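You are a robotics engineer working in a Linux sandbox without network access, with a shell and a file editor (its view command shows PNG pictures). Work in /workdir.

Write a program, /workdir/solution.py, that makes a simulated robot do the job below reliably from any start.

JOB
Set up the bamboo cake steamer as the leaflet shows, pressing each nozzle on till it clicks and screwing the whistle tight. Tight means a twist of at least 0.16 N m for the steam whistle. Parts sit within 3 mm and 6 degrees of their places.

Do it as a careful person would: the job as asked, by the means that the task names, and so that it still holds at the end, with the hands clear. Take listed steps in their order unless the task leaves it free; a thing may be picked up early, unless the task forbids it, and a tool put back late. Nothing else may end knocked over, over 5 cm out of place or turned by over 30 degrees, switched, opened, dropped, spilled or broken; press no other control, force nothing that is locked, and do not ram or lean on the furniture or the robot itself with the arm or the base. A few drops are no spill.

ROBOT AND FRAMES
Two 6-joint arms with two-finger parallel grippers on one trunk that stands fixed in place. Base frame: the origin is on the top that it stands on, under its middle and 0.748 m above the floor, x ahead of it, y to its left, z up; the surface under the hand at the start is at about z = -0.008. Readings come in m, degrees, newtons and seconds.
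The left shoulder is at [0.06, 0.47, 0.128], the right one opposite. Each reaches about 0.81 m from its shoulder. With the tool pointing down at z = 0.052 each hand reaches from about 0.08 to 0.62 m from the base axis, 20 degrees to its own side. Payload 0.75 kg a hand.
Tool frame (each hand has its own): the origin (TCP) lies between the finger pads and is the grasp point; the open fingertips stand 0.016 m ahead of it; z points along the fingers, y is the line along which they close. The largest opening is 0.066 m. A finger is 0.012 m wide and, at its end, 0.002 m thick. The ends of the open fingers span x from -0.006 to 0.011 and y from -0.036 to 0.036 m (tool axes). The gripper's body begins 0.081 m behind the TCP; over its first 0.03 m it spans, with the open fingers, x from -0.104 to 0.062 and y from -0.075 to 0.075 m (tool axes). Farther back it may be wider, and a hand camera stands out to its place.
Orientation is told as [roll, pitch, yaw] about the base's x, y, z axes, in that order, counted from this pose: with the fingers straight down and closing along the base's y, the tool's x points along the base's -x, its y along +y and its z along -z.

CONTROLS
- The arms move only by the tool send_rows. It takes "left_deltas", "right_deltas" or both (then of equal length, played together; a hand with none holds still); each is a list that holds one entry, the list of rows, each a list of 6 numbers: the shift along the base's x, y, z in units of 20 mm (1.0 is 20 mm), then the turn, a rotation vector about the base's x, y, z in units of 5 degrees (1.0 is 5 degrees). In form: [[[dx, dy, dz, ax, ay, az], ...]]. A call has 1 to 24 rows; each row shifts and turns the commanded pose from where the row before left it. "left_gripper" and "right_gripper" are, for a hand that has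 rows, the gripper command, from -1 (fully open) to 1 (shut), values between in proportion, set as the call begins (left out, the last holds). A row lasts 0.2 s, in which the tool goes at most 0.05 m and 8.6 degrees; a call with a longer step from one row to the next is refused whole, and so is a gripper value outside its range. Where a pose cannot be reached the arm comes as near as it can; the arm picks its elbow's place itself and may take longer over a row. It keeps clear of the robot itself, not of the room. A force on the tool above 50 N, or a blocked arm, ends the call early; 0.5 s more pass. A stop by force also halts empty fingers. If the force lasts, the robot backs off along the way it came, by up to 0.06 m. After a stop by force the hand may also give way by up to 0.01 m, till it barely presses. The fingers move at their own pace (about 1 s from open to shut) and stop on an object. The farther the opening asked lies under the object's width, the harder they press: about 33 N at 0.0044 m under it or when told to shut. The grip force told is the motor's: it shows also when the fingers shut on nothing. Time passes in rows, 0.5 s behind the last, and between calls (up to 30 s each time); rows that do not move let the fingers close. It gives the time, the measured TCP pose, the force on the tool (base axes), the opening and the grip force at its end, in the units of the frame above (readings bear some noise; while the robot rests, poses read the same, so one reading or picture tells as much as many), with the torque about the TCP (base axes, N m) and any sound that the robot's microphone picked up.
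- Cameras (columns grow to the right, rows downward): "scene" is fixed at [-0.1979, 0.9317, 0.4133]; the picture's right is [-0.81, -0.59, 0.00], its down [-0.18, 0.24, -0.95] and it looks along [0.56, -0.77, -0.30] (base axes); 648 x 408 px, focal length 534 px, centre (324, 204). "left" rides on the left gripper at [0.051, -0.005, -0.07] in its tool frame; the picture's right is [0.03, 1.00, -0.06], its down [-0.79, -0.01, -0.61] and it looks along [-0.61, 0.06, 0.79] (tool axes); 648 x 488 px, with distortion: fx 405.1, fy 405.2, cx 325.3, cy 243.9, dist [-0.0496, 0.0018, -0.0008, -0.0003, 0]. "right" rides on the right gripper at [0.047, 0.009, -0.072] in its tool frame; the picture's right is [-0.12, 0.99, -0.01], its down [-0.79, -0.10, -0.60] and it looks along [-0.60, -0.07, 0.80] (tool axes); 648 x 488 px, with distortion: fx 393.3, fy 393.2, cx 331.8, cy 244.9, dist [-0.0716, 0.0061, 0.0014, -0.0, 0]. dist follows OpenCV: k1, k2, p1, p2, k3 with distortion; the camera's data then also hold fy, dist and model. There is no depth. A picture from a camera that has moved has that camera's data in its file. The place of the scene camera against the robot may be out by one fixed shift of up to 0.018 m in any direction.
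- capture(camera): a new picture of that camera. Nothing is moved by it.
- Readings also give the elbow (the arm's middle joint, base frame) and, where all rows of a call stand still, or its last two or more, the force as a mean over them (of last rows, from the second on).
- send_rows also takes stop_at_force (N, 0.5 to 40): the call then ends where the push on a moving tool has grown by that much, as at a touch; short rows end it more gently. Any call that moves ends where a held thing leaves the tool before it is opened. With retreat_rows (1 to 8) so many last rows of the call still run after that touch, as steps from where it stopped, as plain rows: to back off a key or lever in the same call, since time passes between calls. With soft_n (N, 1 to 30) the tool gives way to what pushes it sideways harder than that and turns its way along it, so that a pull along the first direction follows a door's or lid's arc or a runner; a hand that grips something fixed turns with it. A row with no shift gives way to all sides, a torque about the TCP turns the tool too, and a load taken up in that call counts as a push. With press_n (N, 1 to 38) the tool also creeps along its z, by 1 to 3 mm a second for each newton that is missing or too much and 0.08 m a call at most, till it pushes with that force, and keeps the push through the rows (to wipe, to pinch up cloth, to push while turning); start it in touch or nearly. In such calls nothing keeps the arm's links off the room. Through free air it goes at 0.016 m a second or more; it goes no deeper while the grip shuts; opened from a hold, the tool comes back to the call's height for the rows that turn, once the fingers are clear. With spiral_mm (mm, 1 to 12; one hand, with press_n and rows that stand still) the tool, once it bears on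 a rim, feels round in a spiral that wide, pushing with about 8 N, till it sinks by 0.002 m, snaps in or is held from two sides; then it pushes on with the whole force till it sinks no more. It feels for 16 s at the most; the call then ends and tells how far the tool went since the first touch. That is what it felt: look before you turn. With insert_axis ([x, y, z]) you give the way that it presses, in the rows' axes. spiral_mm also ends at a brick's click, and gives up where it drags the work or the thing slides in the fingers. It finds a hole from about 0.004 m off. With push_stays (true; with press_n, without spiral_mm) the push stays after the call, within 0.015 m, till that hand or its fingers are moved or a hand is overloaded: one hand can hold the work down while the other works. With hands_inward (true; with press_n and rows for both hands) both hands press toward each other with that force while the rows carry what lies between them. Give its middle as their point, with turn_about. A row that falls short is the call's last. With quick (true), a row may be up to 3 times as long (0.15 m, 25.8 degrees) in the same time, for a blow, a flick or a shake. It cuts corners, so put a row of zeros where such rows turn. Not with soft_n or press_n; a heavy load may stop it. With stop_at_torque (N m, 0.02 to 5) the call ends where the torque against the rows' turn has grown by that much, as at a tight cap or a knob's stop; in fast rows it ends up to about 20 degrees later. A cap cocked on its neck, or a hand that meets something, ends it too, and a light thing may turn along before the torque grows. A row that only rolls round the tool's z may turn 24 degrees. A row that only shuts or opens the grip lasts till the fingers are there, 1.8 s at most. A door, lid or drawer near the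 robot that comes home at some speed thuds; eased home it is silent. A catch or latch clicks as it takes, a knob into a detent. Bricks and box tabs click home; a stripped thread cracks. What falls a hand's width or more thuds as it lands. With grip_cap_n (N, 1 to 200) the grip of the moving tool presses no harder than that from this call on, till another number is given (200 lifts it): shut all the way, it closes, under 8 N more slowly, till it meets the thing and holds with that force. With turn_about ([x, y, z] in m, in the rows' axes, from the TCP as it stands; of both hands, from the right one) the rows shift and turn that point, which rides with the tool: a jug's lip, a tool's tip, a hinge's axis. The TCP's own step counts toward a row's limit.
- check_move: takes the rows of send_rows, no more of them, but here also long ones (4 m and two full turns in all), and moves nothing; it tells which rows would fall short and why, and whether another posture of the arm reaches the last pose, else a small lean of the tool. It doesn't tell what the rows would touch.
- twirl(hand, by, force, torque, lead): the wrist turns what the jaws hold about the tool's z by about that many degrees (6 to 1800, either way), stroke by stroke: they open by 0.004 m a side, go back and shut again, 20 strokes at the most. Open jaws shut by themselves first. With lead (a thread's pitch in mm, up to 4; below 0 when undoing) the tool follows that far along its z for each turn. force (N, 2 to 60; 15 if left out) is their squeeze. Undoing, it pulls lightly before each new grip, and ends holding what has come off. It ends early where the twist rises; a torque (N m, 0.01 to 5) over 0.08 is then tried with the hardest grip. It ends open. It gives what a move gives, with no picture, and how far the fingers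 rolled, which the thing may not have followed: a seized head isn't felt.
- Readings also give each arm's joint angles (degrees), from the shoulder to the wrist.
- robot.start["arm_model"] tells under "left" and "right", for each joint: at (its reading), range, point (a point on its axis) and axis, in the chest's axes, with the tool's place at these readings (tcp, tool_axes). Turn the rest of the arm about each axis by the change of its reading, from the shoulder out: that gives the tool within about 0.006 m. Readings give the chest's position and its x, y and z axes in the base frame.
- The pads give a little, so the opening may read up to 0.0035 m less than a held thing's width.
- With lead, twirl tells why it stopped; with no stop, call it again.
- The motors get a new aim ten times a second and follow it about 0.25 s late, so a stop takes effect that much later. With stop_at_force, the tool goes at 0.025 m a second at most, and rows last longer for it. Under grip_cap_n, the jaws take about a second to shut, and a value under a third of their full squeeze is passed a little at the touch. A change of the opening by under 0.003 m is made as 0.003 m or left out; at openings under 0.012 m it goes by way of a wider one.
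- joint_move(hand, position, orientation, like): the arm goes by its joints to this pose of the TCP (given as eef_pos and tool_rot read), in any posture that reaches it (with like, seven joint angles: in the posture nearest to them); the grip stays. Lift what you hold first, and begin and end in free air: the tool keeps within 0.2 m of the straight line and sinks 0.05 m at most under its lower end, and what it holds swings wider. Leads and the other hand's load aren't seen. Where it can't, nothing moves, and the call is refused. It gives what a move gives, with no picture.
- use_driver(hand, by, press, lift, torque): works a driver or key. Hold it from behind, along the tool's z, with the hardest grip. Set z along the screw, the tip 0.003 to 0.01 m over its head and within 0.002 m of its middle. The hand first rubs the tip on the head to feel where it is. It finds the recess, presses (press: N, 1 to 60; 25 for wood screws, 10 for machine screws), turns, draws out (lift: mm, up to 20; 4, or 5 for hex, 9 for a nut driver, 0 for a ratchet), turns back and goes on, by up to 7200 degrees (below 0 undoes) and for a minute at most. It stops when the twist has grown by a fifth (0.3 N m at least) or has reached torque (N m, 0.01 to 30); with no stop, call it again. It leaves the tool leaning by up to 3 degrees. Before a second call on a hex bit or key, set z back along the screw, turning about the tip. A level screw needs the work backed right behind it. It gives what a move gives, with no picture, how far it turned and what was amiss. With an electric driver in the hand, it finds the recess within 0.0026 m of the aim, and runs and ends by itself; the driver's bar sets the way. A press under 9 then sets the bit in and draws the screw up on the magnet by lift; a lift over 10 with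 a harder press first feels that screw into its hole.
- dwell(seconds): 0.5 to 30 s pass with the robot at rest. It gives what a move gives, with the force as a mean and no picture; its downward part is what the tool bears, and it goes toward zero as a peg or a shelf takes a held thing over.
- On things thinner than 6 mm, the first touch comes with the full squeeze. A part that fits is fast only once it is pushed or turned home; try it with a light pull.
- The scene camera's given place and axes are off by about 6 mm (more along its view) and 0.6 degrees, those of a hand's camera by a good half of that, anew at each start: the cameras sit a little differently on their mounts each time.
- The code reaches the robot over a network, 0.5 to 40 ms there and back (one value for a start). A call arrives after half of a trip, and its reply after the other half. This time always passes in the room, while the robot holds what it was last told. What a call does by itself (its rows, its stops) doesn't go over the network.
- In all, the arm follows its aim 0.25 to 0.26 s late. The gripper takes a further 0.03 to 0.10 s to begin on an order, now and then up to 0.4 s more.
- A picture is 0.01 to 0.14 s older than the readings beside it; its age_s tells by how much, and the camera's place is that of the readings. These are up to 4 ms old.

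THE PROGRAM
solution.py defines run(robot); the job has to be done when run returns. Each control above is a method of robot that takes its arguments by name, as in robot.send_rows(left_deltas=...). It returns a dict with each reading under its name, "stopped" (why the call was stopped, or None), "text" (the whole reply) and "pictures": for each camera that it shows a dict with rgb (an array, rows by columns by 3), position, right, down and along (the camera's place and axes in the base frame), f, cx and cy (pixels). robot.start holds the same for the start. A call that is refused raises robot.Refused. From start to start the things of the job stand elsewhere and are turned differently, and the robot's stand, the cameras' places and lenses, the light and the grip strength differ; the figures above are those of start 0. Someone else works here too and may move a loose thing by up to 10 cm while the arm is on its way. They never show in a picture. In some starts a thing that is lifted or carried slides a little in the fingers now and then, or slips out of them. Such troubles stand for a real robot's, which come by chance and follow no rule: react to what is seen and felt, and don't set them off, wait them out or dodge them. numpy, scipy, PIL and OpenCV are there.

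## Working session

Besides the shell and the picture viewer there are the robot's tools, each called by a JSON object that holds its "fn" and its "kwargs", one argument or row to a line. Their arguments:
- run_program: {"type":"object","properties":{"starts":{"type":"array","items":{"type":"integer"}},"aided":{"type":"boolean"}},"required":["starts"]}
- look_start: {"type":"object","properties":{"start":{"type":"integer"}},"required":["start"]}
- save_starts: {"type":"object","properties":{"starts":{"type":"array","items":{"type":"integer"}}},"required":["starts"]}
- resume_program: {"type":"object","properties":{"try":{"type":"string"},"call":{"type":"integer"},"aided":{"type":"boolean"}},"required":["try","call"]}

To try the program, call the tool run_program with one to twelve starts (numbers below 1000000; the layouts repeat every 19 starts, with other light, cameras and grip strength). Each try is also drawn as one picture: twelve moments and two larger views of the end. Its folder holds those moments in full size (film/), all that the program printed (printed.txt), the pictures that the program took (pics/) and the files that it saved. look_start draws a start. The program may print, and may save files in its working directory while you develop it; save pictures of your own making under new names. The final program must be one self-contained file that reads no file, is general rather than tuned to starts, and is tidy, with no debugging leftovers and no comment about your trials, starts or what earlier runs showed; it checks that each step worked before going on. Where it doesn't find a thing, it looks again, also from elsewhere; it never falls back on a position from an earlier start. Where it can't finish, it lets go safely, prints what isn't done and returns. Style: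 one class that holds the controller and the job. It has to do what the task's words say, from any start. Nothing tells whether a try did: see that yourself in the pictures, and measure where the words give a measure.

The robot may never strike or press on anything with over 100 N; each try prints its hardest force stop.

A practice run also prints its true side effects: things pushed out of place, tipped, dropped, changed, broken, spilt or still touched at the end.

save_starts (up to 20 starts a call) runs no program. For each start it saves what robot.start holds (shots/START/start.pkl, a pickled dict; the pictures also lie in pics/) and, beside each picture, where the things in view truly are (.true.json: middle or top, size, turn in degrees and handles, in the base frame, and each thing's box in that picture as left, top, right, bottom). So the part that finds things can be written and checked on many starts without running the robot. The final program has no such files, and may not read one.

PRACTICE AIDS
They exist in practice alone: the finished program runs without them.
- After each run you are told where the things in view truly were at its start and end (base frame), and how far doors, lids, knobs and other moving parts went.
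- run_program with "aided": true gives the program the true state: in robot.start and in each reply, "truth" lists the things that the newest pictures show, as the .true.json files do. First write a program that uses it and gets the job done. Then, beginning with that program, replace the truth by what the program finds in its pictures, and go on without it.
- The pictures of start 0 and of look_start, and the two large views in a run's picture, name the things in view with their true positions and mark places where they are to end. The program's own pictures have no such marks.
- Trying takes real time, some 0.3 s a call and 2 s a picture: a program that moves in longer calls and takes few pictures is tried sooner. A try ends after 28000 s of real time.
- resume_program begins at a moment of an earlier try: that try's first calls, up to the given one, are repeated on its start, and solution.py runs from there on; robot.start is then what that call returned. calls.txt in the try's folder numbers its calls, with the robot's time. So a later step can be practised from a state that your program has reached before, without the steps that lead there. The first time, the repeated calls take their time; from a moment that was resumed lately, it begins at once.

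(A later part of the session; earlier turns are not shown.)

```bash
cd /workdir && cat src/4_map.py
```

```text
# ------------------------------------------------------------------------------------------ job

ORDER = ("whistle", "nozzle", "tube", "strainer", "lid")
# How far each part's axis leans from upright (degrees) in the ways that it can rest.
USUAL_RESTS = {"whistle": (0, 96), "nozzle": (0,), "tube": (0,), "strainer": (0,), "lid": (0,)}
RESTS = {"whistle": (0, 96), "nozzle": (0, 90, 180), "tube": (0, 90), "strainer": (0, 106), "lid": (0, 128)}
# Where a part can be gripped: height and radius (mm) and how far from its top the hand may come
# (degrees). The first grip is the one by which it is fitted.
GRIPS = {"whistle": [(9, 13.3, 180), (41, 9.1, 110)],
         "nozzle": [(18, 14.5, 60), (6.5, 22, 180)],
         "tube": [(55, 19.7, 120)],
         "strainer": [(37, 5.1, 100), (6.5, 14.2, 180)],
         "lid": [(20, 7.45, 75), (8, 20.65, 180)]}
# How far over its seat a part meets what it is to be put on or into.
ENTRY = {"whistle": 11.2 * MM, "nozzle": 12 * MM, "tube": 11.55 * MM, "strainer": 55.65 * MM, "lid": 7.15 * MM}
# How far over its seat a part meets its thread or its catch, or the fingers can follow it no further.
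STOP_SHORT = {"whistle": 3.3 * MM, "nozzle": 6 * MM, "strainer": 17.5 * MM}
EASY_TILT = {"whistle": 15, "nozzle": 22, "tube": 30, "strainer": 30, "lid": 35}      # of the hand, in degrees
LEG_COST = 1.5          # of setting a part down and taking it again, against awkward poses
# The way back from a grip, in the tool frame, to where the camera has the whole part in view.
STAND_OFF = frame([[0, 0, -0.03], [0.018, 0, -0.07]])
LIFT = 0.04
MOST_TRIES = 7
TIGHT = 0.16 + 0.07     # N m: what is asked, and the most that the wrist's friction adds to the reading
HARDEST_PUSH = 40       # N

# The filter's state: for each arm six joint offsets, its base's shift and turn and its camera's turn;
# then the table's height and the things' size factor; then x, y and heading of each thing.
ARM_STATE = {"left": slice(0, 15), "right": slice(15, 30)}
TABLE, SCALE = 30, 31
ARM_DOUBT = np.r_[np.array([1.5, 0.8, 0.8, 3.5, 1.5, 3.5]) * DEG, np.array([5, 5, 2]) * MM,
                  np.array([0.6, 0.6, 0.1, 0.4, 0.4, 0.4]) * DEG]
CELL = 0.005
CELLS = np.stack(np.meshgrid(np.arange(-0.3, 0.9, CELL), np.arange(-0.85, 0.85, CELL), indexing="ij"), -1)

# High, drawn-in poses that are safe before anything is known. For the left arm: the azimuth from its
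# shoulder, the TCP's distance and height, the hand's further turn and its tilt (degrees, metres).
PARKED = (10, 0.25, 0.26, 0, -10)
SURVEY = [(0, 0.25, 0.31, 0, -20), (25, 0.27, 0.27, 30, -22), (20, 0.30, 0.32, 0, 2), (-5, 0.29, 0.33, 0, 5),
          (-15, 0.30, 0.30, -70, -10), (-25, 0.22, 0.24, 0, -30), (-30, 0.32, 0.34, 0, 5),
          (-45, 0.30, 0.32, 0, -15), (-55, 0.36, 0.34, 0, 5), (-72, 0.38, 0.33, 60, 0),
          (-70, 0.22, 0.25, 0, -30), (-78, 0.33, 0.32, 0, -8), (-105, 0.27, 0.29, 0, -15)]


class Setback(Exception):
    """A step went wrong and may be tried again."""


class SteamerJob:
    """The controller of both arms and the job that it does."""

    def __init__(self, robot):
        self.robot = robot
        self.reading = robot.start
        self.aim = dict.fromkeys(HANDS)         # commanded joint angles
        self.held = dict.fromkeys(HANDS)
        self.mount, self.palette, self.last_view = {}, {}, {}
        self.state = np.r_[np.zeros(TABLE), -0.008, 1.0]
        self.spread = np.diag(np.r_[ARM_DOUBT, ARM_DOUBT, 8 * MM, 0.05] ** 2)
        self.loose = []
        self.boiler = self.room = None
        self.stacks = [["stud" if station == STUD else "stub"] for station in range(len(STATIONS))]
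        self.bare = np.zeros(CELLS.shape[:2], bool)
        self.unseen = np.ones(CELLS.shape[:2])  # how likely a part lies there unnoticed
        self.tight = False
        self.sounds = []
        self.setbacks = 0                       # since the last part was fitted
        self.random = np.random.default_rng(0)

    # ------------------------------------------------------------------ where things are

    @property
    def table(self):
        return self.state[TABLE]

    @property
    def scale(self):
        return self.state[SCALE]

    def parts(self, kind=None):
        """The loose parts that have been seen well enough, the surest first."""
        sure = [part for part in self.loose if part.credit > 0.5 and kind in (None, part.kind)]
        return sorted(sure, key=lambda part: -part.credit)

    def lacking(self, kind):
        """The stations that still need a part of this kind."""
        return [station for station, stack in enumerate(self.stacks)
                if kind not in stack and (station == STUD) == (kind == "whistle")]

    def new_thing(self, kind, pose, lean, height):
        slot = len(self.state) + np.arange(3)
        self.state = np.r_[self.state, pose[:2, 3], heading(pose[:3, 1]) - np.pi / 2]
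        self.spread = np.pad(self.spread, (0, 3))
        thing = Record(kind=kind, slot=slot, lean=lean, height=height, credit=0.0)
        self.loosen(thing, 0.1)
        return thing

    def loosen(self, thing, distance):
        """Tells the filter that a thing may have moved by about so much."""
        self.spread[thing.slot, thing.slot] += np.square([distance, distance, min(20 * distance, 0.3)])

    def forget(self, thing):
        self.loose = [other for other in self.loose if other is not thing]

    def pose_of(self, thing, state=None):
        state = self.state if state is None else state
        x, y, turn = state[..., thing.slot].T
        place = np.stack([x, y, state[..., TABLE] + state[..., SCALE] * thing.height], -1)
        return frame(place, about(Z, turn) @ about(Y, thing.lean))

    def seat(self, kind, station):
        return self.pose_of(self.boiler) @ frame(seat_of(kind, station) * self.scale)

    def read_pose(self, hand):
        axes = Rotation.from_euler("xyz", self.reading[hand + "_tool_rot"], degrees=True).as_matrix()
        return frame(self.reading[hand + "_eef_pos"], axes @ FINGERS_DOWN)

    def joints(self, hand):
        return inverse(hand, self.read_pose(hand))

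    def opening(self, hand):
        return self.reading[hand + "_gripper_width"]

    def base_error(self, hand, state):
        errors = state[..., ARM_STATE[hand]]
        return nudged(frame(SHOULDER[hand]), errors[..., 6:12]) @ frame(-SHOULDER[hand])

    def tool(self, hand, joints=None, state=None):
        """Where the tool truly is at these joint readings, or now."""
        state = self.state if state is None else state
        joints = self.joints(hand) if joints is None else joints
        return self.base_error(hand, state) @ forward(hand, joints + state[..., ARM_STATE[hand]][..., :6])

    def joints_for(self, hand, pose):
        """The joint readings at which the tool truly has this pose."""
        return inverse(hand, inv(self.base_error(hand, self.state)) @ pose) - self.state[ARM_STATE[hand]][:6]

    def camera(self, hand, joints, state=None):
        """The camera's pose; its error turns it about the fingertips, whose place in the picture is known."""
        turn = (self.state if state is None else state)[..., ARM_STATE[hand]][..., 12:]
        error = frame(FINGERTIP * UP, Rotation.from_rotvec(turn).as_matrix()) @ frame(-FINGERTIP * UP)
        return self.tool(hand, joints, state) @ error @ self.mount[hand]

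    def to_view(self, view, pose, state=None):
        """A thing's pose as the vision functions take it."""
        state = self.state if state is None else state
        seen = inv(self.camera(view.hand, view.joints, state)) @ pose
        return frame(seen[..., :3, 3] / state[..., SCALE, None], seen[..., :3, :3])

    def from_view(self, view, pose):
        return self.camera(view.hand, view.joints) @ frame(pose[:3, 3] * self.scale, pose[:3, :3])

    def sighting_misfit(self, sighting, thing, state):
        pose = self.to_view(sighting.view, self.pose_of(thing, state), state)
        return twist_between(sighting.pose, pose) @ sighting.equations[:, :6].T - sighting.equations[:, 6]

    def linearised(self, misfit, pairs):
        return slopes(lambda state: np.hstack([misfit(*pair, state) for pair in pairs]), self.state)

    def match(self, misfit, pairs):
        if not pairs:
            return []
        values, slope = self.linearised(misfit, pairs)
        return jointly_likeliest(pairs, values, slope @ self.spread @ slope.T + np.eye(len(values)))

    def learn(self, misfit, pairs):
        """The iterated Kalman update; pairs that fit the others badly count less."""
        if not pairs:
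            return
        prior = self.state
        for repeat in range(3):
            values, slope = self.linearised(misfit, pairs)
            if repeat:
                squares = np.sum(values.reshape(len(pairs), -1) ** 2, 1)
                weights = np.repeat(1 / np.sqrt(1 + squares / 12), len(values) // len(pairs))
                values, slope = values * weights, slope * weights[:, None]
            gain = np.linalg.solve(slope @ self.spread @ slope.T + np.eye(len(values)), slope @ self.spread).T
            self.state = prior - gain @ (values + slope @ (prior - self.state))
        kept = np.eye(len(prior)) - gain @ slope
        self.spread = kept @ self.spread @ kept.T + gain @ gain.T

    # ------------------------------------------------------------------ looking

    def take_picture(self, hand):
        picture = self.robot.capture(camera=hand)["pictures"][hand]
        axes = Rotation.from_matrix(np.array([picture[axis] for axis in ("right", "down", "along")]).T)
        told_mount = inv(self.read_pose(hand)) @ frame(picture["position"], axes.as_matrix())
        return make_view(picture, hand=hand, joints=self.joints(hand), opening=self.opening(hand),
                         told_mount=told_mount)

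    def prepare(self, view):
        self.last_view[view.hand] = view
        hide_fingers(view, self.mount[view.hand])
        classify(view, self.palette[view.hand])
        view.field = edge_field(view, np.clip(0.45 / self.camera(view.hand, view.joints)[2, 3], 1, 3))

    def spot_parts(self, view, rests, level=0.0):
        """All parts that a picture shows resting in one of these ways, at this level over the table."""
        camera = self.camera(view.hand, view.joints)
        into, drop = inv(camera), camera[2, 3] - self.table - level * self.scale
        steps = np.arange(-1, 1, 2.5 * MM / (drop + 0.2)) * (drop + 0.2)
        grid = np.stack(np.meshgrid(steps, steps, [-drop]), -1).reshape(-1, 3) @ camera[:3, :3] / self.scale
        grid = grid[norm(grid[:, :2], axis=1) < 1.2 * grid[:, 2]]
        found = []
        for kind, lean in ((kind, lean * DEG) for kind in rests for lean in rests[kind]):
            middles = grid + resting_height(kind, lean) * into[:3, 2]
            span = int(RADIUS[kind] * view.focal[0] / (drop + 0.05)) * 2 + 1
            nearby = cv2.blur(view.colours[MATERIAL[kind]] * view.usable, (span, span)) * view.usable
            middles = middles[lookup(nearby, project(view, middles)) > 0.15]
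            turns = np.arange(0, 360, 10 if np.sin(lean) > 0.01 else 360) * DEG
            axes = into[:3, :3] @ about(Z, turns) @ about(Y, lean)
            scores = likeness(view, kind, np.repeat(middles, len(axes), 0),
                              np.tile(axes[:, :, 2], (len(middles), 1)), 0.7).reshape(-1, len(axes))
            for _ in range(8):
                if not scores.size or scores.max() < 0.25:
                    break
                where, turn = np.unravel_index(scores.argmax(), scores.shape)
                freedom = freedoms(into, [4 * MM, 4 * MM, 0.04 * drop], [2, 2, 10 * (len(axes) > 1)])
                found.append(fit_part(view, kind, frame(middles[where], axes[turn]), freedom))
                found[-1].lean, found[-1].height = lean, resting_height(kind, lean) + level
                scores[norm(middles - middles[where], axis=1) < RADIUS[kind]] = 0
        return found

    def note_parts(self, view, fits):
        """Matches good fits with the parts known so far, adds the others, and returns the parts seen."""
        sightings = []
        for fit in sorted(fits, key=lambda fit: -fit.merit * fit.seen ** 0.25):
            aside = [norm(np.cross(other.pose[:3, 3], unit(fit.pose[:3, 3]))) for other in sightings]
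            if fit.merit > 0.44 and min(aside, default=1) > 24 * MM:
                fit.equations, fit.place = condensed(fit, 0.02, 5 * DEG), self.from_view(view, fit.pose)
                sightings.append(fit)
        pairs = self.match(self.sighting_misfit, [
            (sighting, part) for sighting, part in product(sightings, self.loose)
            if (part.kind, part.lean, part.height) == (sighting.kind, sighting.lean, sighting.height)
            and norm(self.state[part.slot[:2]] - sighting.place[:2, 3]) < 0.08])
        for sighting in sightings:
            if not any(sighting is matched for matched, _ in pairs):
                self.loose.append(self.new_thing(sighting.kind, sighting.place, sighting.lean, sighting.height))
                pairs.append((sighting, self.loose[-1]))
        self.learn(self.sighting_misfit, pairs)
        for sighting, part in pairs:
            part.credit = min(part.credit + sighting.merit, 2.0)
        return [part for _, part in pairs]

    def drop_stale_parts(self, view, seen):
        """Forgets parts whose place shows bare table, or another part."""
        for part in [part for part in self.loose if not any(part is other for other in seen)]:
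            pose = self.pose_of(part)
            pixels = project(view, carry(self.to_view(view, pose), 0.7 * skin_of(part.kind)))
            gone = np.mean(lookup(view.colours["table"], pixels) * lookup(view.usable, pixels)) > 0.8
            rivals = [other for other in seen if norm(self.pose_of(other)[:2, 3] - pose[:2, 3]) < 22 * MM]
            if gone and part.credit > 1:
                self.miss(pose[:3, 3])
            if gone or any(other.kind == part.kind or other.credit > part.credit for other in rivals):
                self.forget(part)

    def note_table(self, view):
        """Notes where the table has been looked at, and where it was seen bare."""
        points = carry(inv(self.camera(view.hand, view.joints)), np.insert(CELLS, 2, self.table, -1))
        pixels = project(view, points)
        usable = lookup(view.usable, pixels) > 0
        bare = usable & (lookup(cv2.blur(view.colours["table"], (3, 3)), pixels) > 0.7)
        self.bare |= bare
        self.unseen *= 1 - usable * ramp(norm(points, axis=-1), 0.65, 0.3) * np.where(bare, 0.95, 0.3)

    def miss(self, place):
        """Notes that a part has gone from about this place."""
        self.unseen += 0.3 + 10 * np.exp(-np.sum((CELLS - place[:2]) ** 2, -1) / 0.12 ** 2)

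    def fit_boiler(self, view, pose, reach):
        into = inv(self.camera(view.hand, view.joints))
        pose = self.to_view(view, pose)
        return fit_pose(view, lambda eye: boiler_edges(self.stacks, eye), pose,
                        freedoms(into, [reach, reach, 2 * MM], [0.3, 0.3, 1.5]),
                        reach * view.focal[0] / max(inv(pose)[2, 3], 0.12))

    def note_boiler(self, view):
        """Updates the boiler's pose; tells whether the picture showed it there."""
        fit = self.fit_boiler(view, self.pose_of(self.boiler), 4 * MM)
        if fit.seen < 60 or fit.quality < 0.4:
            return False
        fit.equations = condensed(fit, 0.004, 0.3 * DEG)
        self.learn(self.sighting_misfit, [(fit, self.boiler)])
        return True

    def find_boiler(self, views):
        """Tries each way in which two of the stubs seen could be two of the boiler's stations."""
        poses = []
        stubs = [self.pose_of(stub)[:3, 3] for stub in self.parts("stub")]
        for (first, second), (a, b) in product(combinations(stubs, 2), permutations(STATIONS * self.scale, 2)):
            if abs(norm(second - first) - abs(b - a)) < 4 * MM:
                poses.append(frame(first, about(Z, heading((second - first) * (b - a)))) @ frame([-a, 0, 0]))
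        if not poses:
            return
        scores = np.zeros(len(poses))
        for view, (number, pose) in product(views, enumerate(poses)):
            pose = self.to_view(view, pose)
            points, tangents = boiler_edges(self.stacks, inv(pose)[:3, 3])
            scores[number] += np.prod(edge_agreement(view, carry(pose, points), tangents @ pose[:3, :3].T))
        self.boiler = self.new_thing("boiler", poses[scores.argmax()], 0.0, BOILER[2])
        if sum(self.note_boiler(view) for view in views) < 2:
            self.boiler = None

    def find_room(self):
        """The table's outline, the wall at its far edge and the leaflet, which makes a notch in that edge."""
        bare = cv2.morphologyEx(self.bare.astype(np.uint8), cv2.MORPH_OPEN, np.ones((4, 4)), anchor=(1, 1))
        _, labels, stats, _ = cv2.connectedComponentsWithStats(bare)
        cells = CELLS[(bare > 0) & (stats[labels, cv2.CC_STAT_AREA] * CELL ** 2 > 0.04)]
        turn = ((cv2.minAreaRect(cells.astype(np.float32))[2] + 45) % 90 - 45) * DEG
        depth, across = (cells @ about(Z, turn)[:2, :2]).T
        strips = np.arange(across.min(), across.max(), CELL)
        in_front = depth < depth.max() - 0.07
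        ends = np.array([depth[in_front & (abs(across - strip) <= CELL / 2)].max(initial=-1) for strip in strips])
        covered = np.r_[False, ends < depth.max() - 0.12, False]
        runs = np.flatnonzero(np.diff(covered)).reshape(-1, 2)
        if not len(runs):
            return
        first, last = runs[np.argmax(np.diff(runs))]
        front = about(Z, turn) @ [np.percentile(ends[first:last], 70), strips[first:last].mean(), self.table]
        self.room = Record(axes=about(Z, turn), low=np.array([depth.min(), across.min()]),
                           high=np.array([depth.max(), across.max()]), leaflet=frame(front, about(Z, turn)),
                           leaflet_width=(last - first + 1) * CELL)

    def from_edge(self, points):
        """How far within the table's outline points lie."""
        local = points[..., :2] @ self.room.axes[:2, :2]
        return np.minimum(local - self.room.low, self.room.high - local).min(-1)

    def survey(self):
        """Calibrates each arm on the parts that it sees, joins the two arms' maps and finds the boiler."""
        views, maps = [], []
        for hand in HANDS:
            self.regain_aim(hand)
            self.travel(hand, self.survey_pose(hand, *PARKED), opening=FULL_OPENING)
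        for hand in HANDS:
            own = []
            for entry in SURVEY:
                self.move(hand, [self.joints_for(hand, self.survey_pose(hand, *entry))], rest=1)
                own.append(self.take_picture(hand))
            self.travel(hand, self.survey_pose(hand, *PARKED))
            self.mount[hand] = np.median([find_mount(view, own[0].told_mount) for view in own[::2]], 0)
            self.palette[hand] = learn_palette(own)
            views += own
        for hand in HANDS:
            self.loose = []
            for view in views:
                if view.hand == hand:
                    self.prepare(view)
                    self.note_parts(view, self.spot_parts(view, USUAL_RESTS)
                                    + self.spot_parts(view, {"stub": (0,)}, BOILER[2]))
            maps.append(self.parts())
        twins = [(a, b) for a, b in product(*maps) if a.kind == b.kind]
        self.learn(twin_misfit, self.match(twin_misfit, twins))
        self.loose = maps[0] + maps[1]
        self.find_boiler(views)
        self.loose = []
        for view in views:
            self.note_table(view)
        self.find_room()
        for view in views:
            self.note_surroundings(view, USUAL_RESTS)

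    def note_surroundings(self, view, rests):
        """Notes the parts on the table, leaving out what the boiler and the leaflet cover."""
        into, usable = inv(self.camera(view.hand, view.joints)), view.usable.copy()
        box = np.array(list(product(np.linspace(-1, 1, 12), np.linspace(-1, 1, 4), (-1, 0))))
        hide(view, carry(into @ self.pose_of(self.boiler), box * BOILER * self.scale))
        sheet = np.array([[LEAFLET_RIDGE[0] * up, side, LEAFLET_RIDGE[1] * up]
                          for up, side in product(np.linspace(0.04, 1, 8), np.linspace(-0.48, 0.48, 12))])
        hide(view, carry(into @ self.room.leaflet, sheet * self.room.leaflet_width))
        for station, stack in enumerate(self.stacks):
            for kind in stack:
                hide(view, carry(self.to_view(view, self.seat(kind, station)), skin_of(kind)))
        seen = self.note_parts(view, self.spot_parts(view, rests))
        self.drop_stale_parts(view, seen)
        view.usable = usable
        return seen

    @staticmethod
    def survey_pose(hand, azimuth, distance, height, turn, tilt):
        place = SHOULDER[hand] * [1, 1, 0] + about(Z, SIDE[hand] * azimuth * DEG) @ [distance, 0, height]
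        return frame(place, pointing(SIDE[hand] * (azimuth + turn) * DEG, tilt * DEG))
```

```bash
cd /workdir && cat src/5_motion.py src/6_plan.py
```

```text
    # ------------------------------------------------------------------ keeping clear

    def free_space(self, points, skip=None):
        """Distance from points to all that stands on or by the table but skip, a part or a station's stack."""
        gaps = [from_rod(points, a, b) - radius for a, b, radius in zip(MAST, MAST[1:], (0.04, 0.03, 0.03))]
        gaps += [outside(abs(points - [0.01, 0.47 * side, 0]) - [0.16, 0.105, 0.02]) for side in (1, -1)]
        cylinders = [(MAST[0], 0.056, 0.035)] + [(SHOULDER[hand] * [1, 1, 0], 0.085, 0.17) for hand in HANDS]
        if self.room:
            room, width = self.room, self.room.leaflet_width
            local = carry(inv(room.leaflet), points)
            face = unit(np.array([-LEAFLET_RIDGE[1], 0, LEAFLET_RIDGE[0]]))
            gaps.append(room.high[0] - points @ room.axes[:, 0])
            gaps.append(np.maximum.reduce([local @ face, abs(local[..., 1]) - width / 2,
                                           local[..., 2] - LEAFLET_RIDGE[1] * width]) - 5 * MM)
        if self.boiler:
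            half = BOILER * [1, 1, 0.5] * self.scale
            gaps.append(outside(abs(carry(inv(self.pose_of(self.boiler)), points) + half * UP) - half))
            cylinders += [(self.seat(kind, station)[:3, 3], RADIUS[kind] * self.scale, HEIGHT[kind] * self.scale / 2)
                          for station, stack in enumerate(self.stacks) if stack is not skip for kind in stack]
        for part in self.parts():
            if part is not skip:
                pose, radius, half = self.pose_of(part), RADIUS[part.kind], HEIGHT[part.kind] / 2
                gaps.append(from_cylinder(carry(inv(pose), points), radius * self.scale, half * self.scale))
        return np.minimum.reduce(gaps + [from_cylinder(points - middle, *size) for middle, *size in cylinders])

    def from_arm(self, hand, points):
        tool, elbow = self.tool(hand), elbow_of(hand, self.joints(hand))
        links = [SHOULDER[hand], elbow, tool[:3, 3] - WRIST_TO_TCP * tool[:3, 2], tool[:3, 3]]
        return np.minimum.reduce([from_rod(points, a, b) - radius
                                  for a, b, radius in zip(links, links[1:], (0.07, 0.07, 0.12))])

    def clearance(self, hand, joints, opening, skip=None, load=None):
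        """For many sets of joint angles, the least gap that the arm and its load leave.

        The fingertips, whose place is known best, may come nearer to things than the rest.
        """
        finger = FINGER_BALLS + [0, opening / 2, 0, 0]
        balls = np.vstack([finger, finger * [1, -1, 1, 1], BODY_BALLS])
        balls[:, 3] += 0.06 * (FINGERTIP - balls[:, 2]) - 5 * MM
        if load:
            skin = carry(load.grasp, skin_of(load.kind)[::7] * self.scale)
            balls = np.vstack([balls, np.insert(skin, 3, 5 * MM, 1)])
        tools = self.tool(hand, joints)
        wrists = tools[:, :3, 3] - WRIST_TO_TCP * tools[:, :3, 2]
        forearm = np.linspace(elbow_of(hand, joints), wrists, 5, endpoint=False, axis=1)
        points = np.concatenate([carry(tools, balls[:, :3]), forearm], 1)
        radii = np.r_[balls[:, 3], [0.045] * 5]
        over_table = points[..., 2] - self.table + 12 * MM * (radii < 4 * MM)
        gaps = [self.free_space(points, skip), self.from_arm(HANDS[hand == "left"], points), over_table]
        return np.min(np.minimum.reduce(gaps) - radii, 1)

    def route(self, hand, goal):
        """Joint angles to pass through on a short way to the goal that keeps well clear of things."""
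        start, opening, load = self.joints(hand), self.opening(hand), self.held[hand]
        opening = opening if load else FULL_OPENING
        nodes = [start, goal]
        for joints in (start, goal, (start + goal) / 2):
            pose = self.tool(hand, joints)
            inward = unit((SHOULDER[hand] - pose[:3, 3]) * [1, 1, 0])
            for rise, back in ((0.04, 0), (0.04, 0.04), (0.1, 0.02), (0.1, 0.1), (0.03, 0.15), (0.2, 0.1)):
                nodes.append(self.joints_for(hand, shifted(pose, rise * UP + back * inward)))
            nodes.append(np.array([joints[0], -20 * DEG, 100 * DEG, 0, 105 * DEG, joints[5]]))
        nodes = np.array(nodes[:2] + [node for node in nodes[2:] if joint_room(node) > 0])
        ends = self.clearance(hand, nodes[:2], opening, load=load)
        lengths = norm((nodes[:, None] - nodes) * JOINT_WEIGHT, axis=-1) + 0.05
        checked = set()
        while True:
            came_from = dijkstra(lengths, indices=1, return_predecessors=True)[1]
            way = [0]
            while way[-1] != 1:
                way.append(came_from[way[-1]])
            fresh = [leg for leg in zip(way, way[1:]) if leg not in checked]
            if not fresh:
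                break
            for a, b in fresh:
                steps = np.linspace(nodes[a], nodes[b], int(norm((nodes[a] - nodes[b]) * JOINT_WEIGHT) / 0.012) + 2)
                away = norm((steps[:, None] - nodes[:2]) * JOINT_WEIGHT, axis=-1)
                wanted = np.minimum(np.min(ends - 2 * MM + 0.15 * away, 1), 0.03)
                gaps = self.clearance(hand, steps, opening, load=load)
                lengths[a, b] += 50 * np.max(wanted - gaps, initial=0) + 100 * np.any(gaps < np.minimum(wanted, 4 * MM))
                lengths[b, a] = lengths[a, b]
                checked |= {(a, b), (b, a)}
        if lengths[way[:-1], way[1:]].max() > 100:
            raise Setback("there is no clear way for the %s arm" % hand)
        return nodes[way[1:]]

    # ------------------------------------------------------------------ moving

    def command(self, control, **arguments):
        self.reading = getattr(self.robot, control)(**arguments)
        if self.reading.get("heard"):
            self.sounds.append(str(self.reading["heard"]))

    def send(self, hand, aims, opening=None, rest=0, pace=1.0, **options):
        """Leads the command through these joint angles."""
        path = [self.aim[hand]]
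        for aim in aims:
            fine = forward(hand, np.linspace(path[-1], aim, 21))
            twists = twist_between(fine[:-1], fine[1:]) * 20
            rows = max(norm(twists[:, :3], axis=1).max() / 0.045, norm(twists[:, 3:], axis=1).max() / (8 * DEG))
            path.extend(np.linspace(path[-1], aim, int(rows / pace) + 2)[1:])
        poses = forward(hand, np.array(path + path[-1:] * rest))
        rows = twist_between(poses[:-1], poses[1:]) / np.repeat([20 * MM, 5 * DEG], 3)
        if opening is not None:
            options[hand + "_gripper"] = float(np.clip(1 - 2 * opening / FULL_OPENING, -1, 1))
        for first in range(0, len(rows), 24):
            self.command("send_rows", **{hand + "_deltas": [rows[first:first + 24].round(6).tolist()]}, **options)
            if self.reading["stopped"]:
                break
        self.aim[hand], stopped = path[-1], self.reading["stopped"]
        if stopped:
            self.regain_aim(hand)
        self.check_load(hand)
        if stopped:
            raise Setback("the %s arm was stopped: %s" % (hand, stopped))

    def check_load(self, hand):
        """Notices fingers that have closed further, on a narrower place of the part or on nothing."""
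        load = self.held[hand]
        if load and self.opening(hand) < load.width - 4.5 * MM:
            self.command("dwell", seconds=1.0)
            load.width = self.opening(hand) + MM
            if load.width < 3.5 * MM:
                self.held[hand] = None
                self.miss(self.tool(hand)[:3, 3])
                raise Setback("the %s slipped out of the fingers" % load.kind)

    def regain_aim(self, hand):
        """At first and after a stop the commanded pose isn't known: sets it anew."""
        joints = self.joints(hand)
        self.aim[hand] = joints + friction(hand, joints)[0]
        pose = forward(hand, self.aim[hand])
        angles = Rotation.from_matrix(pose[:3, :3] @ FINGERS_DOWN).as_euler("xyz", degrees=True)
        self.command("joint_move", hand=hand, position=pose[:3, 3].tolist(), orientation=angles.tolist(),
                     like=list(self.reading[hand + "_joint angles"]))

    def move(self, hand, goals, **options):
        """Goes through these joint readings, with the command leading by what gravity and friction take."""
        joints, aims = self.joints(hand), []
        lead = self.aim[hand] - joints - friction(hand, joints)[0]
        for goal in goals:
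            (sag, band), step = friction(hand, goal), goal - joints
            going_on = (step * lead > 0) & (abs(step) < 3 * DEG)
            lead = lead + (np.sign(step) * band - lead) * ramp(abs(step), 0, 0.3 * DEG) * np.where(going_on, 0.3, 1)
            aims.append(goal + sag + lead)
            joints = goal
        self.send(hand, aims, **options)

    def travel(self, hand, pose, **options):
        """Goes to a pose through free air."""
        self.move(hand, self.route(hand, self.joints_for(hand, pose)), rest=1, **options)

    def glide(self, hand, *poses, **options):
        """Goes through poses nearby, slowly and in straight lines."""
        path = [self.tool(hand)]
        for pose in poses:
            twist = twist_between(path[-1], pose)
            shares = np.linspace(0, 1, int(max(norm(twist[:3]) / 0.015, norm(twist[3:]) / (7 * DEG))) + 2)[1:]
            path.extend(nudged(path[-1], shares[:, None] * twist))
        self.move(hand, self.joints_for(hand, np.array(path[1:])), **options)

    def settle(self, hand, pose, tolerance):
        """Glides to a pose, and corrects if the pads miss it sideways by more than so much."""
        for _ in range(3):
            self.glide(hand, pose)
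            miss = (carry(pose, PAD) - carry(self.tool(hand), PAD))[0]
            if norm(miss[:2]) < tolerance and miss[2] > -2 * MM:
                break
            pose = shifted(pose, -max(miss[2], 0) * UP)

    def set_grip(self, hand, opening):
        self.send(hand, [], opening=opening, rest=1)

    def withdraw(self, hand, opening):
        """Lets go and draws the hand back."""
        self.held[hand] = None
        self.set_grip(hand, opening)
        self.glide(hand, *self.tool(hand) @ STAND_OFF, rest=1)

    # ------------------------------------------------------------------ planning

    def grasps(self, kind):
        """The ways to hold a part: each grip at each pitch, with the part's pose in the tool frame."""
        grasps = []
        for number, (level, radius, most_pitch) in enumerate(GRIPS[kind]):
            for pitch in np.arange(-most_pitch, most_pitch + 1, 5) * DEG:
                pose = frame(PAD, about(Y, pitch) @ FINGERS_DOWN) @ frame((HEIGHT[kind] / 2 - level * MM) * self.scale * UP)
                width = 2 * radius * MM * self.scale
                grasps.append(Record(kind=kind, grasp=pose, width=width, for_fitting=number == 0,
                                     opening=min(width + 16 * MM, FULL_OPENING)))
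        return grasps

    def reach(self, hand, place, grasps, skip=None, easy_tilt=40):
        """For each grasp the cost and the tool pose of the best way to hold a part at this place."""
        rolls = frame(axes=about(Z, np.arange(0, 360, 15) * DEG))
        tools = place @ rolls @ inv(np.array([grasp.grasp for grasp in grasps]))[:, None]
        costs = np.full(tools.shape[:2], np.inf)
        tilts = np.arccos(np.clip(-tools[..., 2, 2], -1, 1)) / DEG
        possible = (tilts < 65) & (abs(tools[..., 2, 1]) < 0.15)
        possible[possible] = joint_room(self.joints_for(hand, tools[possible])) > 0
        if possible.any():
            poses = tools[possible]
            joints = self.joints_for(hand, np.array([poses, *poses @ STAND_OFF[:, None], shifted(poses, LIFT * UP)]))
            opening = max(grasp.opening for grasp in grasps)
            gap = self.clearance(hand, joints.reshape(-1, 6), opening, skip).reshape(4, -1).min(0)
            room = joint_room(joints).min(0)
            cost = ((tilts[possible] / easy_tilt) ** 2 + 2 * ramp(gap, 18 * MM, 5 * MM) ** 2
                    + ramp(room, 20 * DEG, 0) ** 2 + 0.3 * joints[0, :, 3] ** 2 + 0.05 * joints[0, :, 5] ** 2)
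            cost += self.random.uniform(0, 0.15 * self.setbacks, len(cost))
            costs[possible] = np.where((gap > 5 * MM) & (room > 0), cost, np.inf)
        return costs.min(1), tools[np.arange(len(grasps)), costs.argmin(1)]

    def resting_places(self, kind, leans, skip=None):
        """Poses, each with its lean, for a part at roomy spots of the table, chiefly where both arms reach."""
        cells = CELLS[::3, ::3][self.bare[::3, ::3]]
        cells = cells[self.from_edge(cells) > 0.07]
        room = self.free_space(np.insert(cells, 2, self.table + 0.015, 1), skip)
        distance = np.max([norm(cells - SHOULDER[hand][:2], axis=1) for hand in HANDS], 0)
        merit = np.where(room > 0.04, np.minimum(room, 0.11) - 0.3 * np.maximum(distance, 0.55), -np.inf)
        spots = []
        while len(spots) < 14 and merit.max() > -np.inf:
            spots.append(cells[merit.argmax()])
            merit[norm(cells - spots[-1], axis=1) < 0.06 + 0.005 * len(spots)] = -np.inf
        return [(frame([*spot, self.table + resting_height(kind, lean * DEG) * self.scale],
                       about(Z, turn * DEG) @ about(Y, lean * DEG)), lean * DEG)
                for spot, lean in product(spots, leans) for turn in range(0, 360, 45 if lean % 180 else 360)]

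    def plan(self, part, station):
        """The first leg of the cheapest way from a part's place to its station, if need be by the table."""
        kind, grasps = part.kind, self.grasps(part.kind)

        def stop(place, lean, **how):
            costs, tools = zip(*[self.reach(hand, place, grasps, **how) for hand in HANDS])
            return Record(place=place, lean=lean, costs=np.array(costs), tools=np.array(tools))

        stops = [stop(self.pose_of(part), part.lean, skip=part),
                 stop(self.seat(kind, station) @ frame(ENTRY[kind] * self.scale * UP * (kind == "strainer")), 0.0,
                      skip=self.stacks[station], easy_tilt=EASY_TILT[kind])]
        stops[1].costs[:, [not grasp.for_fitting for grasp in grasps]] = np.inf
        if np.min(stops[0].costs + stops[1].costs) > LEG_COST:
            places = self.resting_places(kind, RESTS[kind][:2 if part.lean else 1], part)
            stops += [stop(place, lean, skip=part) for place, lean in places]
        costs = np.array([stop.costs.ravel() for stop in stops])
        places = np.array([stop.place[:3, 3] for stop in stops])
        legs = np.min(costs[:, None] + costs, -1) + LEG_COST + 0.5 * norm(places[:, None] - places, axis=-1)
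        after = dijkstra(legs, indices=1, return_predecessors=True)[1][0]
        if after < 0:
            raise Setback("no arm can take the %s where it lies" % kind)
        arm, number = np.unravel_index(np.argmin(costs[0] + costs[after]), stops[0].costs.shape)
        return Record(hand=HANDS[arm], hold=grasps[number], pick=stops[0].tools[arm, number],
                      by_way_of=stops[after] if after > 1 else None)
```

```bash
cd /workdir && cat src/7_job.py
```

```text
    def vantage(self, target, distance, hands=HANDS):
        """A hand and a pose from which its camera looks steeply down on the target, ahead of the fingers."""
        axes = pointing(np.arange(0, 360, 30)[:, None] * DEG, np.arange(-30, 50, 15) * DEG).reshape(-1, 3, 3)
        ray = about(Y, -24 * DEG) @ UP
        choices = []
        for hand in hands:
            poses = frame(target, axes) @ frame(-self.mount[hand][:3, 3] - distance * ray)
            joints = self.joints_for(hand, poses)
            fine = (joint_room(joints) > 2 * DEG) & (self.clearance(hand, joints, FULL_OPENING) > 0.02)
            sight = target - (axes @ ray)[:, None] * np.linspace(0.05, distance, 12)[:, None]
            costs = ((axes @ ray)[:, 2] + np.any(self.free_space(sight) < 0, 1) + self.random.uniform(0, 0.15, len(axes))
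                     + 0.2 * norm((joints - self.joints(hand)) * JOINT_WEIGHT, axis=1))
            choices += [(cost, hand, pose) for cost, pose in zip(costs[fine], poses[fine])]
        return min(choices, key=lambda choice: choice[0])[1:] if choices else (None, None)

    # ------------------------------------------------------------------ searching

    def look(self, hand, rests=USUAL_RESTS):
        """Takes a picture and notes all that it shows."""
        view = self.take_picture(hand)
        self.prepare(view)
        drift = np.arange(ARM_STATE[hand].start, ARM_STATE[hand].start + 6)
        self.spread[drift, drift] += (0.04 * DEG) ** 2
        view.load_seen = self.held[hand] and self.note_load(view, self.held[hand])
        view.boiler_seen = self.note_boiler(view)
        view.parts = self.note_surroundings(view, {kind: rests[kind] for kind in rests if self.lacking(kind)})
        self.note_table(view)
        return view

    def look_at(self, target, distance, rests=USUAL_RESTS):
        """Looks at a place with whichever hand sees it best; gives nothing if neither can."""
        hand, pose = self.vantage(target, distance)
        if hand is None:
            return None
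        self.park(HANDS[hand == "left"])
        self.travel(hand, pose, opening=None if self.held[hand] else FULL_OPENING)
        return self.look(hand, rests)

    def find_boiler_again(self):
        """Looks for the boiler round the place where it stood."""
        old = self.pose_of(self.boiler)
        views = [view for view in (self.look_at(end, 0.28) for end in carry(old, np.eye(3)[:1] * [[0.08], [-0.08]])) if view]
        steps = np.arange(-0.132, 0.133, 4 * MM)
        shifts = np.array(list(product(steps, steps, [0])))
        guesses = []
        for view in views:
            view.field = edge_field(view, 3.5)
        for turned in old @ frame(axes=about(Z, np.arange(-36, 37, 2) * DEG)):
            scores = np.zeros(len(shifts))
            for view in views:
                poses = self.to_view(view, shifted(turned, shifts))
                points, tangents = boiler_edges(self.stacks, inv(self.to_view(view, turned))[:3, 3])
                scores += np.prod(edge_agreement(view, carry(poses, points[::3]), tangents[::3] @ poses[0, :3, :3].T), 0)
            guesses.append((scores.max(), shifted(turned, shifts[scores.argmax()])))
        self.boiler = self.new_thing("boiler", max(guesses, key=lambda guess: guess[0])[1], 0.0, BOILER[2])
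        if not sum(self.note_boiler(view) for view in views):
            self.boiler = self.new_thing("boiler", old, 0.0, BOILER[2])
            raise Setback("the boiler can't be made out")

    def search(self, kind):
        """Looks over the likeliest places for missing parts; longer if none of this kind is known."""
        places = np.insert(CELLS, 2, self.table + 0.01, -1)
        for count in range(30):
            missing = {other: RESTS[other] for other in ORDER if len(self.parts(other)) < len(self.lacking(other))}
            if not missing:
                return
            open_table = (self.from_edge(places) > 0) & (self.free_space(places) > 5 * MM)
            chances = cv2.GaussianBlur(self.unseen * open_table, (0, 0), 0.04 / CELL)
            if self.parts(kind) and (count >= 4 or chances.max() < 0.5):
                return
            target = places.reshape(-1, 3)[np.argmax(chances * open_table)]
            self.look_at(target, self.random.uniform(0.28, 0.36), {**USUAL_RESTS, **missing})
            self.unseen[norm(places - target, axis=-1) < 0.06] *= 0.5
        if not self.parts(kind):
            raise Setback("no %s is to be seen" % kind)

    # ------------------------------------------------------------------ handling

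    def note_load(self, view, load):
        """Measures how the part sits in the fingers; tells whether it was seen there."""
        tool = self.tool(view.hand, view.joints)

        def grasp(slip):
            return nudged(frame(PAD), slip) @ frame(-PAD) @ load.grasp

        slips = np.array(list(product(np.arange(-12, 12.1, 1.5) * MM, [0], np.arange(-9, 21.1, 1.5) * MM,
                                      [0], np.arange(-24, 25, 4) * DEG, [0])))
        poses = self.to_view(view, tool @ grasp(slips))
        field, view.field = view.field, edge_field(view, 3.5)
        scores = likeness(view, load.kind, poses[:, :3, 3], poses[:, :3, 2], 0.2)
        best = np.argmax(scores - 2 * norm(slips[:, :3], axis=1) - 0.2 * abs(slips[:, 4]))
        freedom = freedoms(self.to_view(view, tool), [2 * MM, 0.7 * MM, 2 * MM], [0.7, 3, 0.7])
        kept, slid = (fit_part(view, load.kind, pose, freedom)
                      for pose in (self.to_view(view, tool @ load.grasp), poses[best]))
        fit = slid if slid.merit > kept.merit + 0.1 else kept
        view.field, view.load_merit = field, (kept.merit, slid.merit)
        hide(view, carry(fit.pose, 1.08 * skin_of(load.kind)))
        if fit.merit < 0.35:
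            return False
        equations = condensed(fit, 0.03, 2 * DEG)
        twist, slope = slopes(lambda slip: twist_between(fit.pose, self.to_view(view, tool @ grasp(slip))), np.zeros(6))
        doubt = np.array([MM, 0.5 * MM, MM, 0.5 * DEG, 2 * DEG, 0.5 * DEG])
        if norm(np.cross(twist[:3], unit(fit.pose[:3, 3]))) > 1.5 * MM or norm(twist[3:]) > 6 * DEG:
            doubt[::2] *= 6
        rows = np.vstack([equations[:, :6] @ slope, np.diag(1 / doubt)])
        load.grasp = grasp(np.linalg.lstsq(rows, np.r_[equations @ np.r_[-twist, 1], np.zeros(6)], rcond=None)[0])
        return True

    def park(self, hand):
        pose = self.survey_pose(hand, *PARKED)
        if norm(self.tool(hand)[:3, 3] - pose[:3, 3]) > 0.05:
            self.travel(hand, pose)

    def push(self, hand):
        return self.reading[hand + "_contact_force"][2]

    def bear(self, hand, force, shift=np.zeros(3)):
        """Changes the downward push of a hand in touch, each joint's command by its own share of the load."""
        lever = levers(hand, self.joints(hand))
        give = lever.T / STIFFNESS[:, None]
        change = (self.push(hand) - force) * UP + np.linalg.solve(lever @ give, shift)
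        self.send(hand, [self.aim[hand] + give @ change], rest=2)

    def pick(self, part, leg):
        """Looks at the part from close by, takes it and lifts it."""
        hand, hold, planned = leg.hand, leg.hold, self.pose_of(part)
        self.park(HANDS[hand == "left"])
        self.travel(hand, leg.pick @ STAND_OFF[1], opening=max(hold.opening, 0.05))
        self.loosen(part, 3 * MM)
        view = self.look(hand, {**USUAL_RESTS, part.kind: RESTS[part.kind]} if part.lean else USUAL_RESTS)
        if not any(part is seen for seen in view.parts):
            part.credit -= 0.8
            self.miss(planned[:3, 3])
            raise Setback("the %s isn't where it was" % part.kind)
        place = self.pose_of(part)
        if np.sin(part.lean) < 0.01:
            place[:3, :3] = planned[:3, :3]
        pose = place @ inv(planned) @ leg.pick
        if self.clearance(hand, self.joints_for(hand, pose[None]), hold.opening, part)[0] < 2 * MM:
            raise Setback("something stands too close to the %s" % part.kind)
        self.glide(hand, pose @ STAND_OFF[0], opening=hold.opening)
        self.glide(hand, pose @ frame(-7 * MM * UP))
        self.settle(hand, pose, 1.8 * MM)
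        self.set_grip(hand, 0)
        if not -4.5 * MM < self.opening(hand) - hold.width < 2 * MM:
            self.withdraw(hand, hold.opening)
            self.loosen(part, 0.01)
            raise Setback("the fingers missed the %s" % part.kind)
        self.forget(part)
        hold.grasp = shifted(hold.grasp, (inv(self.tool(hand)) @ pose @ hold.grasp - hold.grasp)[:3, 3] * [1, 0, 1])
        self.held[hand] = hold
        self.glide(hand, shifted(self.tool(hand), LIFT * UP))

    def bring(self, hand, place, **how):
        """Carries the held part to over a place and looks at both."""
        costs, tools = self.reach(hand, place, [self.held[hand]], **how)
        if not np.isfinite(costs[0]):
            raise Setback("the %s can't be put there as it is held" % self.held[hand].kind)
        self.travel(hand, shifted(tools[0], LIFT * UP))
        self.glide(hand, shifted(tools[0], 22 * MM * UP), rest=1)
        return self.look(hand)

    def lower(self, hand, place, entry, end, till_touch=True):
        """Lowers the held part toward a place; returns the height over it at which it touched or stopped.

        At the height entry it has to be lined up, and at the height end it is to be let go.
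        """
        load = self.tool(hand) @ self.held[hand].grasp
        turn = Rotation.align_vectors(place[:3, 2], load[:3, 2])[0].as_matrix()
        pose = frame(place[:3, 3], turn @ load[:3, :3]) @ inv(self.held[hand].grasp)
        above = entry + np.array([9, 3.5, 2.5, 1.5]) * MM
        below = end - np.array([0.5, 2.5, 4.5, 7] if till_touch else [0]) * MM
        free, miss = min(self.push(hand), 2), np.inf
        for height in [*above, *np.arange(entry - 4 * MM, end + 2 * MM, -15 * MM), *below]:
            if height in above[2:] and miss < (MM if entry else 4 * MM):
                continue
            self.glide(hand, shifted(pose, height * UP))
            offset = (carry(self.tool(hand), PAD) - carry(pose, PAD))[0]
            miss = norm(offset[:2])
            if self.push(hand) > max(free, 0) + 5:
                self.bear(hand, 3)
                break
        return offset[2]

    def put_down(self, hand, place, lean):
        """Sets the held part on the table and returns it as a loose part."""
        hold = self.held[hand]
        self.bring(hand, place)
        if self.free_space(place[None, :3, 3])[0] < 0.03:
            raise Setback("something has come to where the %s was to be set down" % hold.kind)
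        self.lower(hand, place, 0, 0)
        self.withdraw(hand, hold.opening)
        part = self.new_thing(hold.kind, place, lean, resting_height(hold.kind, lean))
        self.loose.append(part)
        if not any(part is seen for seen in self.look(hand, {**USUAL_RESTS, hold.kind: RESTS[hold.kind]}).parts):
            self.miss(place[:3, 3])
            raise Setback("the %s didn't stay as it was set down" % hold.kind)
        return part

    def free_hand(self, hand):
        """Sets whatever the hand holds on a free place of the table, upright if it can."""
        hold, here = self.held[hand], self.tool(hand)[:3, 3]
        choices = [(self.reach(hand, place, [hold])[0][0] + 5 * lean + 3 * norm(place[:3, 3] - here), place, lean)
                   for place, lean in self.resting_places(hold.kind, RESTS[hold.kind])]
        self.put_down(hand, *min(choices, key=lambda choice: choice[0])[1:])

    # ------------------------------------------------------------------ fitting

    def press(self, hand):
        """Pushes straight down, harder and harder; tells whether a click was heard."""
        start = carry(self.tool(hand), PAD)[0]
        for force in np.r_[12:HARDEST_PUSH:7, HARDEST_PUSH, HARDEST_PUSH]:
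            if self.heard("snap", "click"):
                break
            self.bear(hand, force, (start - carry(self.tool(hand), PAD)[0]) * [0.5, 0.5, 0])
        self.bear(hand, 2)
        return self.heard("snap", "click")

    def heard(self, *words):
        return any(word in sound for sound in self.sounds for word in words)

    def fit(self, hand, station):
        """Puts the held part in its place at a station."""
        hold, kind = self.held[hand], self.held[hand].kind
        for _ in range(3):
            entry = ENTRY[kind] * self.scale
            view = self.bring(hand, shifted(self.seat(kind, station), entry * UP), skip=self.stacks[station],
                              easy_tilt=EASY_TILT[kind])
            self.sounds = []
            if not view.load_seen:
                raise Setback("the %s can't be made out in the fingers" % kind)
            if not view.boiler_seen:
                self.find_boiler_again()
            elif self.insert(hand, self.seat(kind, station), entry):
                break
            else:
                self.glide(hand, shifted(self.tool(hand), (entry + 5 * MM) * UP))
        else:
            raise Setback("the %s doesn't go home" % kind)
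        self.stacks[station].append(kind)
        self.withdraw(hand, hold.width + 5 * MM if kind == "strainer" else hold.opening)
        self.in_place(self.look(hand), station)

    def insert(self, hand, seat, entry):
        """Lowers the held part into its seat and fastens it; tells whether it went home."""
        kind = self.held[hand].kind
        end = STOP_SHORT.get(kind, 0) * self.scale
        height = self.lower(hand, seat, entry, end, till_touch=kind != "strainer")
        return height < min((entry + end) / 2, end + 8 * MM) and (kind != "nozzle" or self.press(hand))

    def tighten(self):
        """Takes the whistle that sits on the stud and screws it down, stroke by stroke, till it is tight."""
        axis, stack = shifted(self.seat("whistle", STUD), 2 * MM * UP), self.stacks[STUD]
        grasps = [grasp for grasp in self.grasps("whistle") if grasp.for_fitting]
        choices = [(cost, hand, tool) for hand in HANDS for cost, tool in zip(*self.reach(hand, axis, grasps, stack, 8))]
        cost, hand, pose = min(choices, key=lambda choice: choice[0])
        if not np.isfinite(cost):
            raise Setback("no hand gets at the whistle")
        self.park(HANDS[hand == "left"])
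        self.travel(hand, pose @ STAND_OFF[1], opening=0.05)
        if not self.look(hand).boiler_seen:
            self.find_boiler_again()
            raise Setback("the boiler isn't where it was")
        grip, opening = inv(axis) @ pose, grasps[0].width + 9 * MM
        turns = frame(axes=about(Z, np.arange(120, -121, -5) * DEG))
        arc = shifted(self.seat("whistle", STUD), 2 * MM * UP) @ turns @ grip
        joints, middle = self.joints_for(hand, arc), len(arc) // 2
        barred = np.flatnonzero((joint_room(joints) < 0) | (self.clearance(hand, joints, opening, stack) < 5 * MM))
        first, last = barred[barred < middle].max(initial=-1) + 1, barred[barred > middle].min(initial=len(arc)) - 1
        if last - first < 6:
            raise Setback("there is no room to turn the whistle")
        self.glide(hand, arc[middle] @ frame(-0.055 * UP), arc[middle] @ frame(-7 * MM * UP))
        self.sounds, turned, twists = [], 0, []
        while turned < 2000:
            self.settle(hand, arc[first], 1.2 * MM)
            self.set_grip(hand, 0)
            if abs(self.opening(hand) + MM - grasps[0].width) > 3 * MM:
                raise Setback("the fingers missed the whistle")
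            step = first
            while step < last:
                stride = min(1 if max(twists[-2:], default=0) > 0.1 else 6, last - step)
                step, turned = step + stride, turned + 5 * stride
                sink = self.tool(hand)[2, 3] - arc[step, 2, 3] - (0.4 * MM if self.push(hand) < 3 else 0)
                self.glide(hand, shifted(arc[step], sink * UP))
                twists.append(-self.read_pose(hand)[:3, 2] @ self.reading[hand + "_torque"])
                if twists[-1] > 1.5 * TIGHT or np.sum(np.array(twists[-12:]) > TIGHT) >= 4:
                    self.withdraw(hand, 0.055)
                    self.tight = self.in_place(self.look(hand), STUD) or True
                    print("whistle tightened to %.2f N m after %d degrees" % (max(twists[-12:]), turned))
                    return
            self.set_grip(hand, opening)
            self.move(hand, joints[last:first:-1][1::3])
        raise Setback("the whistle doesn't get tight")

    def in_place(self, view, station):
        """Whether the picture shows the station's last part where it belongs."""
        kind = self.stacks[station][-1]
        seat = self.to_view(view, self.seat(kind, station))
        fit = fit_part(view, kind, seat, freedoms(seat, [2 * MM] * 3, [3, 3, 0]))
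        error = twist_between(self.seat(kind, station), self.from_view(view, fit.pose))
        view.check = (fit.merit, fit.quality, error)
        return fit.merit > 0.4 and norm(error[:3]) < 3 * MM and norm(error[3:5]) < 6 * DEG

    def supply(self, kind):
        """Fetches a part of this kind and fits it. Parts go to stations in their order from right to left."""
        self.search(kind)
        stations = sorted(self.lacking(kind), key=lambda station: self.seat(kind, station)[1, 3])
        parts = sorted(self.parts(kind)[:len(stations)], key=lambda part: self.pose_of(part)[1, 3])
        end = 0 if self.pose_of(parts[0])[1, 3] < 0 else -1
        part, station = parts[end], stations[end]
        for _ in range(6):
            leg = self.plan(part, station)
            self.pick(part, leg)
            if not leg.by_way_of:
                return self.fit(leg.hand, station)
            part = self.put_down(leg.hand, leg.by_way_of.place, leg.by_way_of.lean)
        raise Setback("the %s can't be brought to its place" % kind)

    def recover(self):
        """After a setback: empties the hands and gets them into free air."""
        for hand in HANDS:
            if not self.held[hand] and self.clearance(hand, self.joints(hand)[None], self.opening(hand))[0] < 0.01:
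                self.withdraw(hand, self.opening(hand) + 8 * MM)
        for hand in HANDS:
            if self.held[hand]:
                self.free_hand(hand)

    def persist(self, step, *arguments):
        """Does a step, trying again after setbacks."""
        for self.setbacks in range(MOST_TRIES):
            try:
                if self.setbacks:
                    self.recover()
                return step(*arguments)
            except Setback as setback:
                if self.setbacks == MOST_TRIES - 1:
                    raise
                print("trying again:", setback)

    def assemble(self):
        for kind in ORDER:
            while self.lacking(kind):
                self.persist(self.supply, kind)
            if not self.tight:
                self.persist(self.tighten)
        for hand in HANDS:
            self.park(hand)
```

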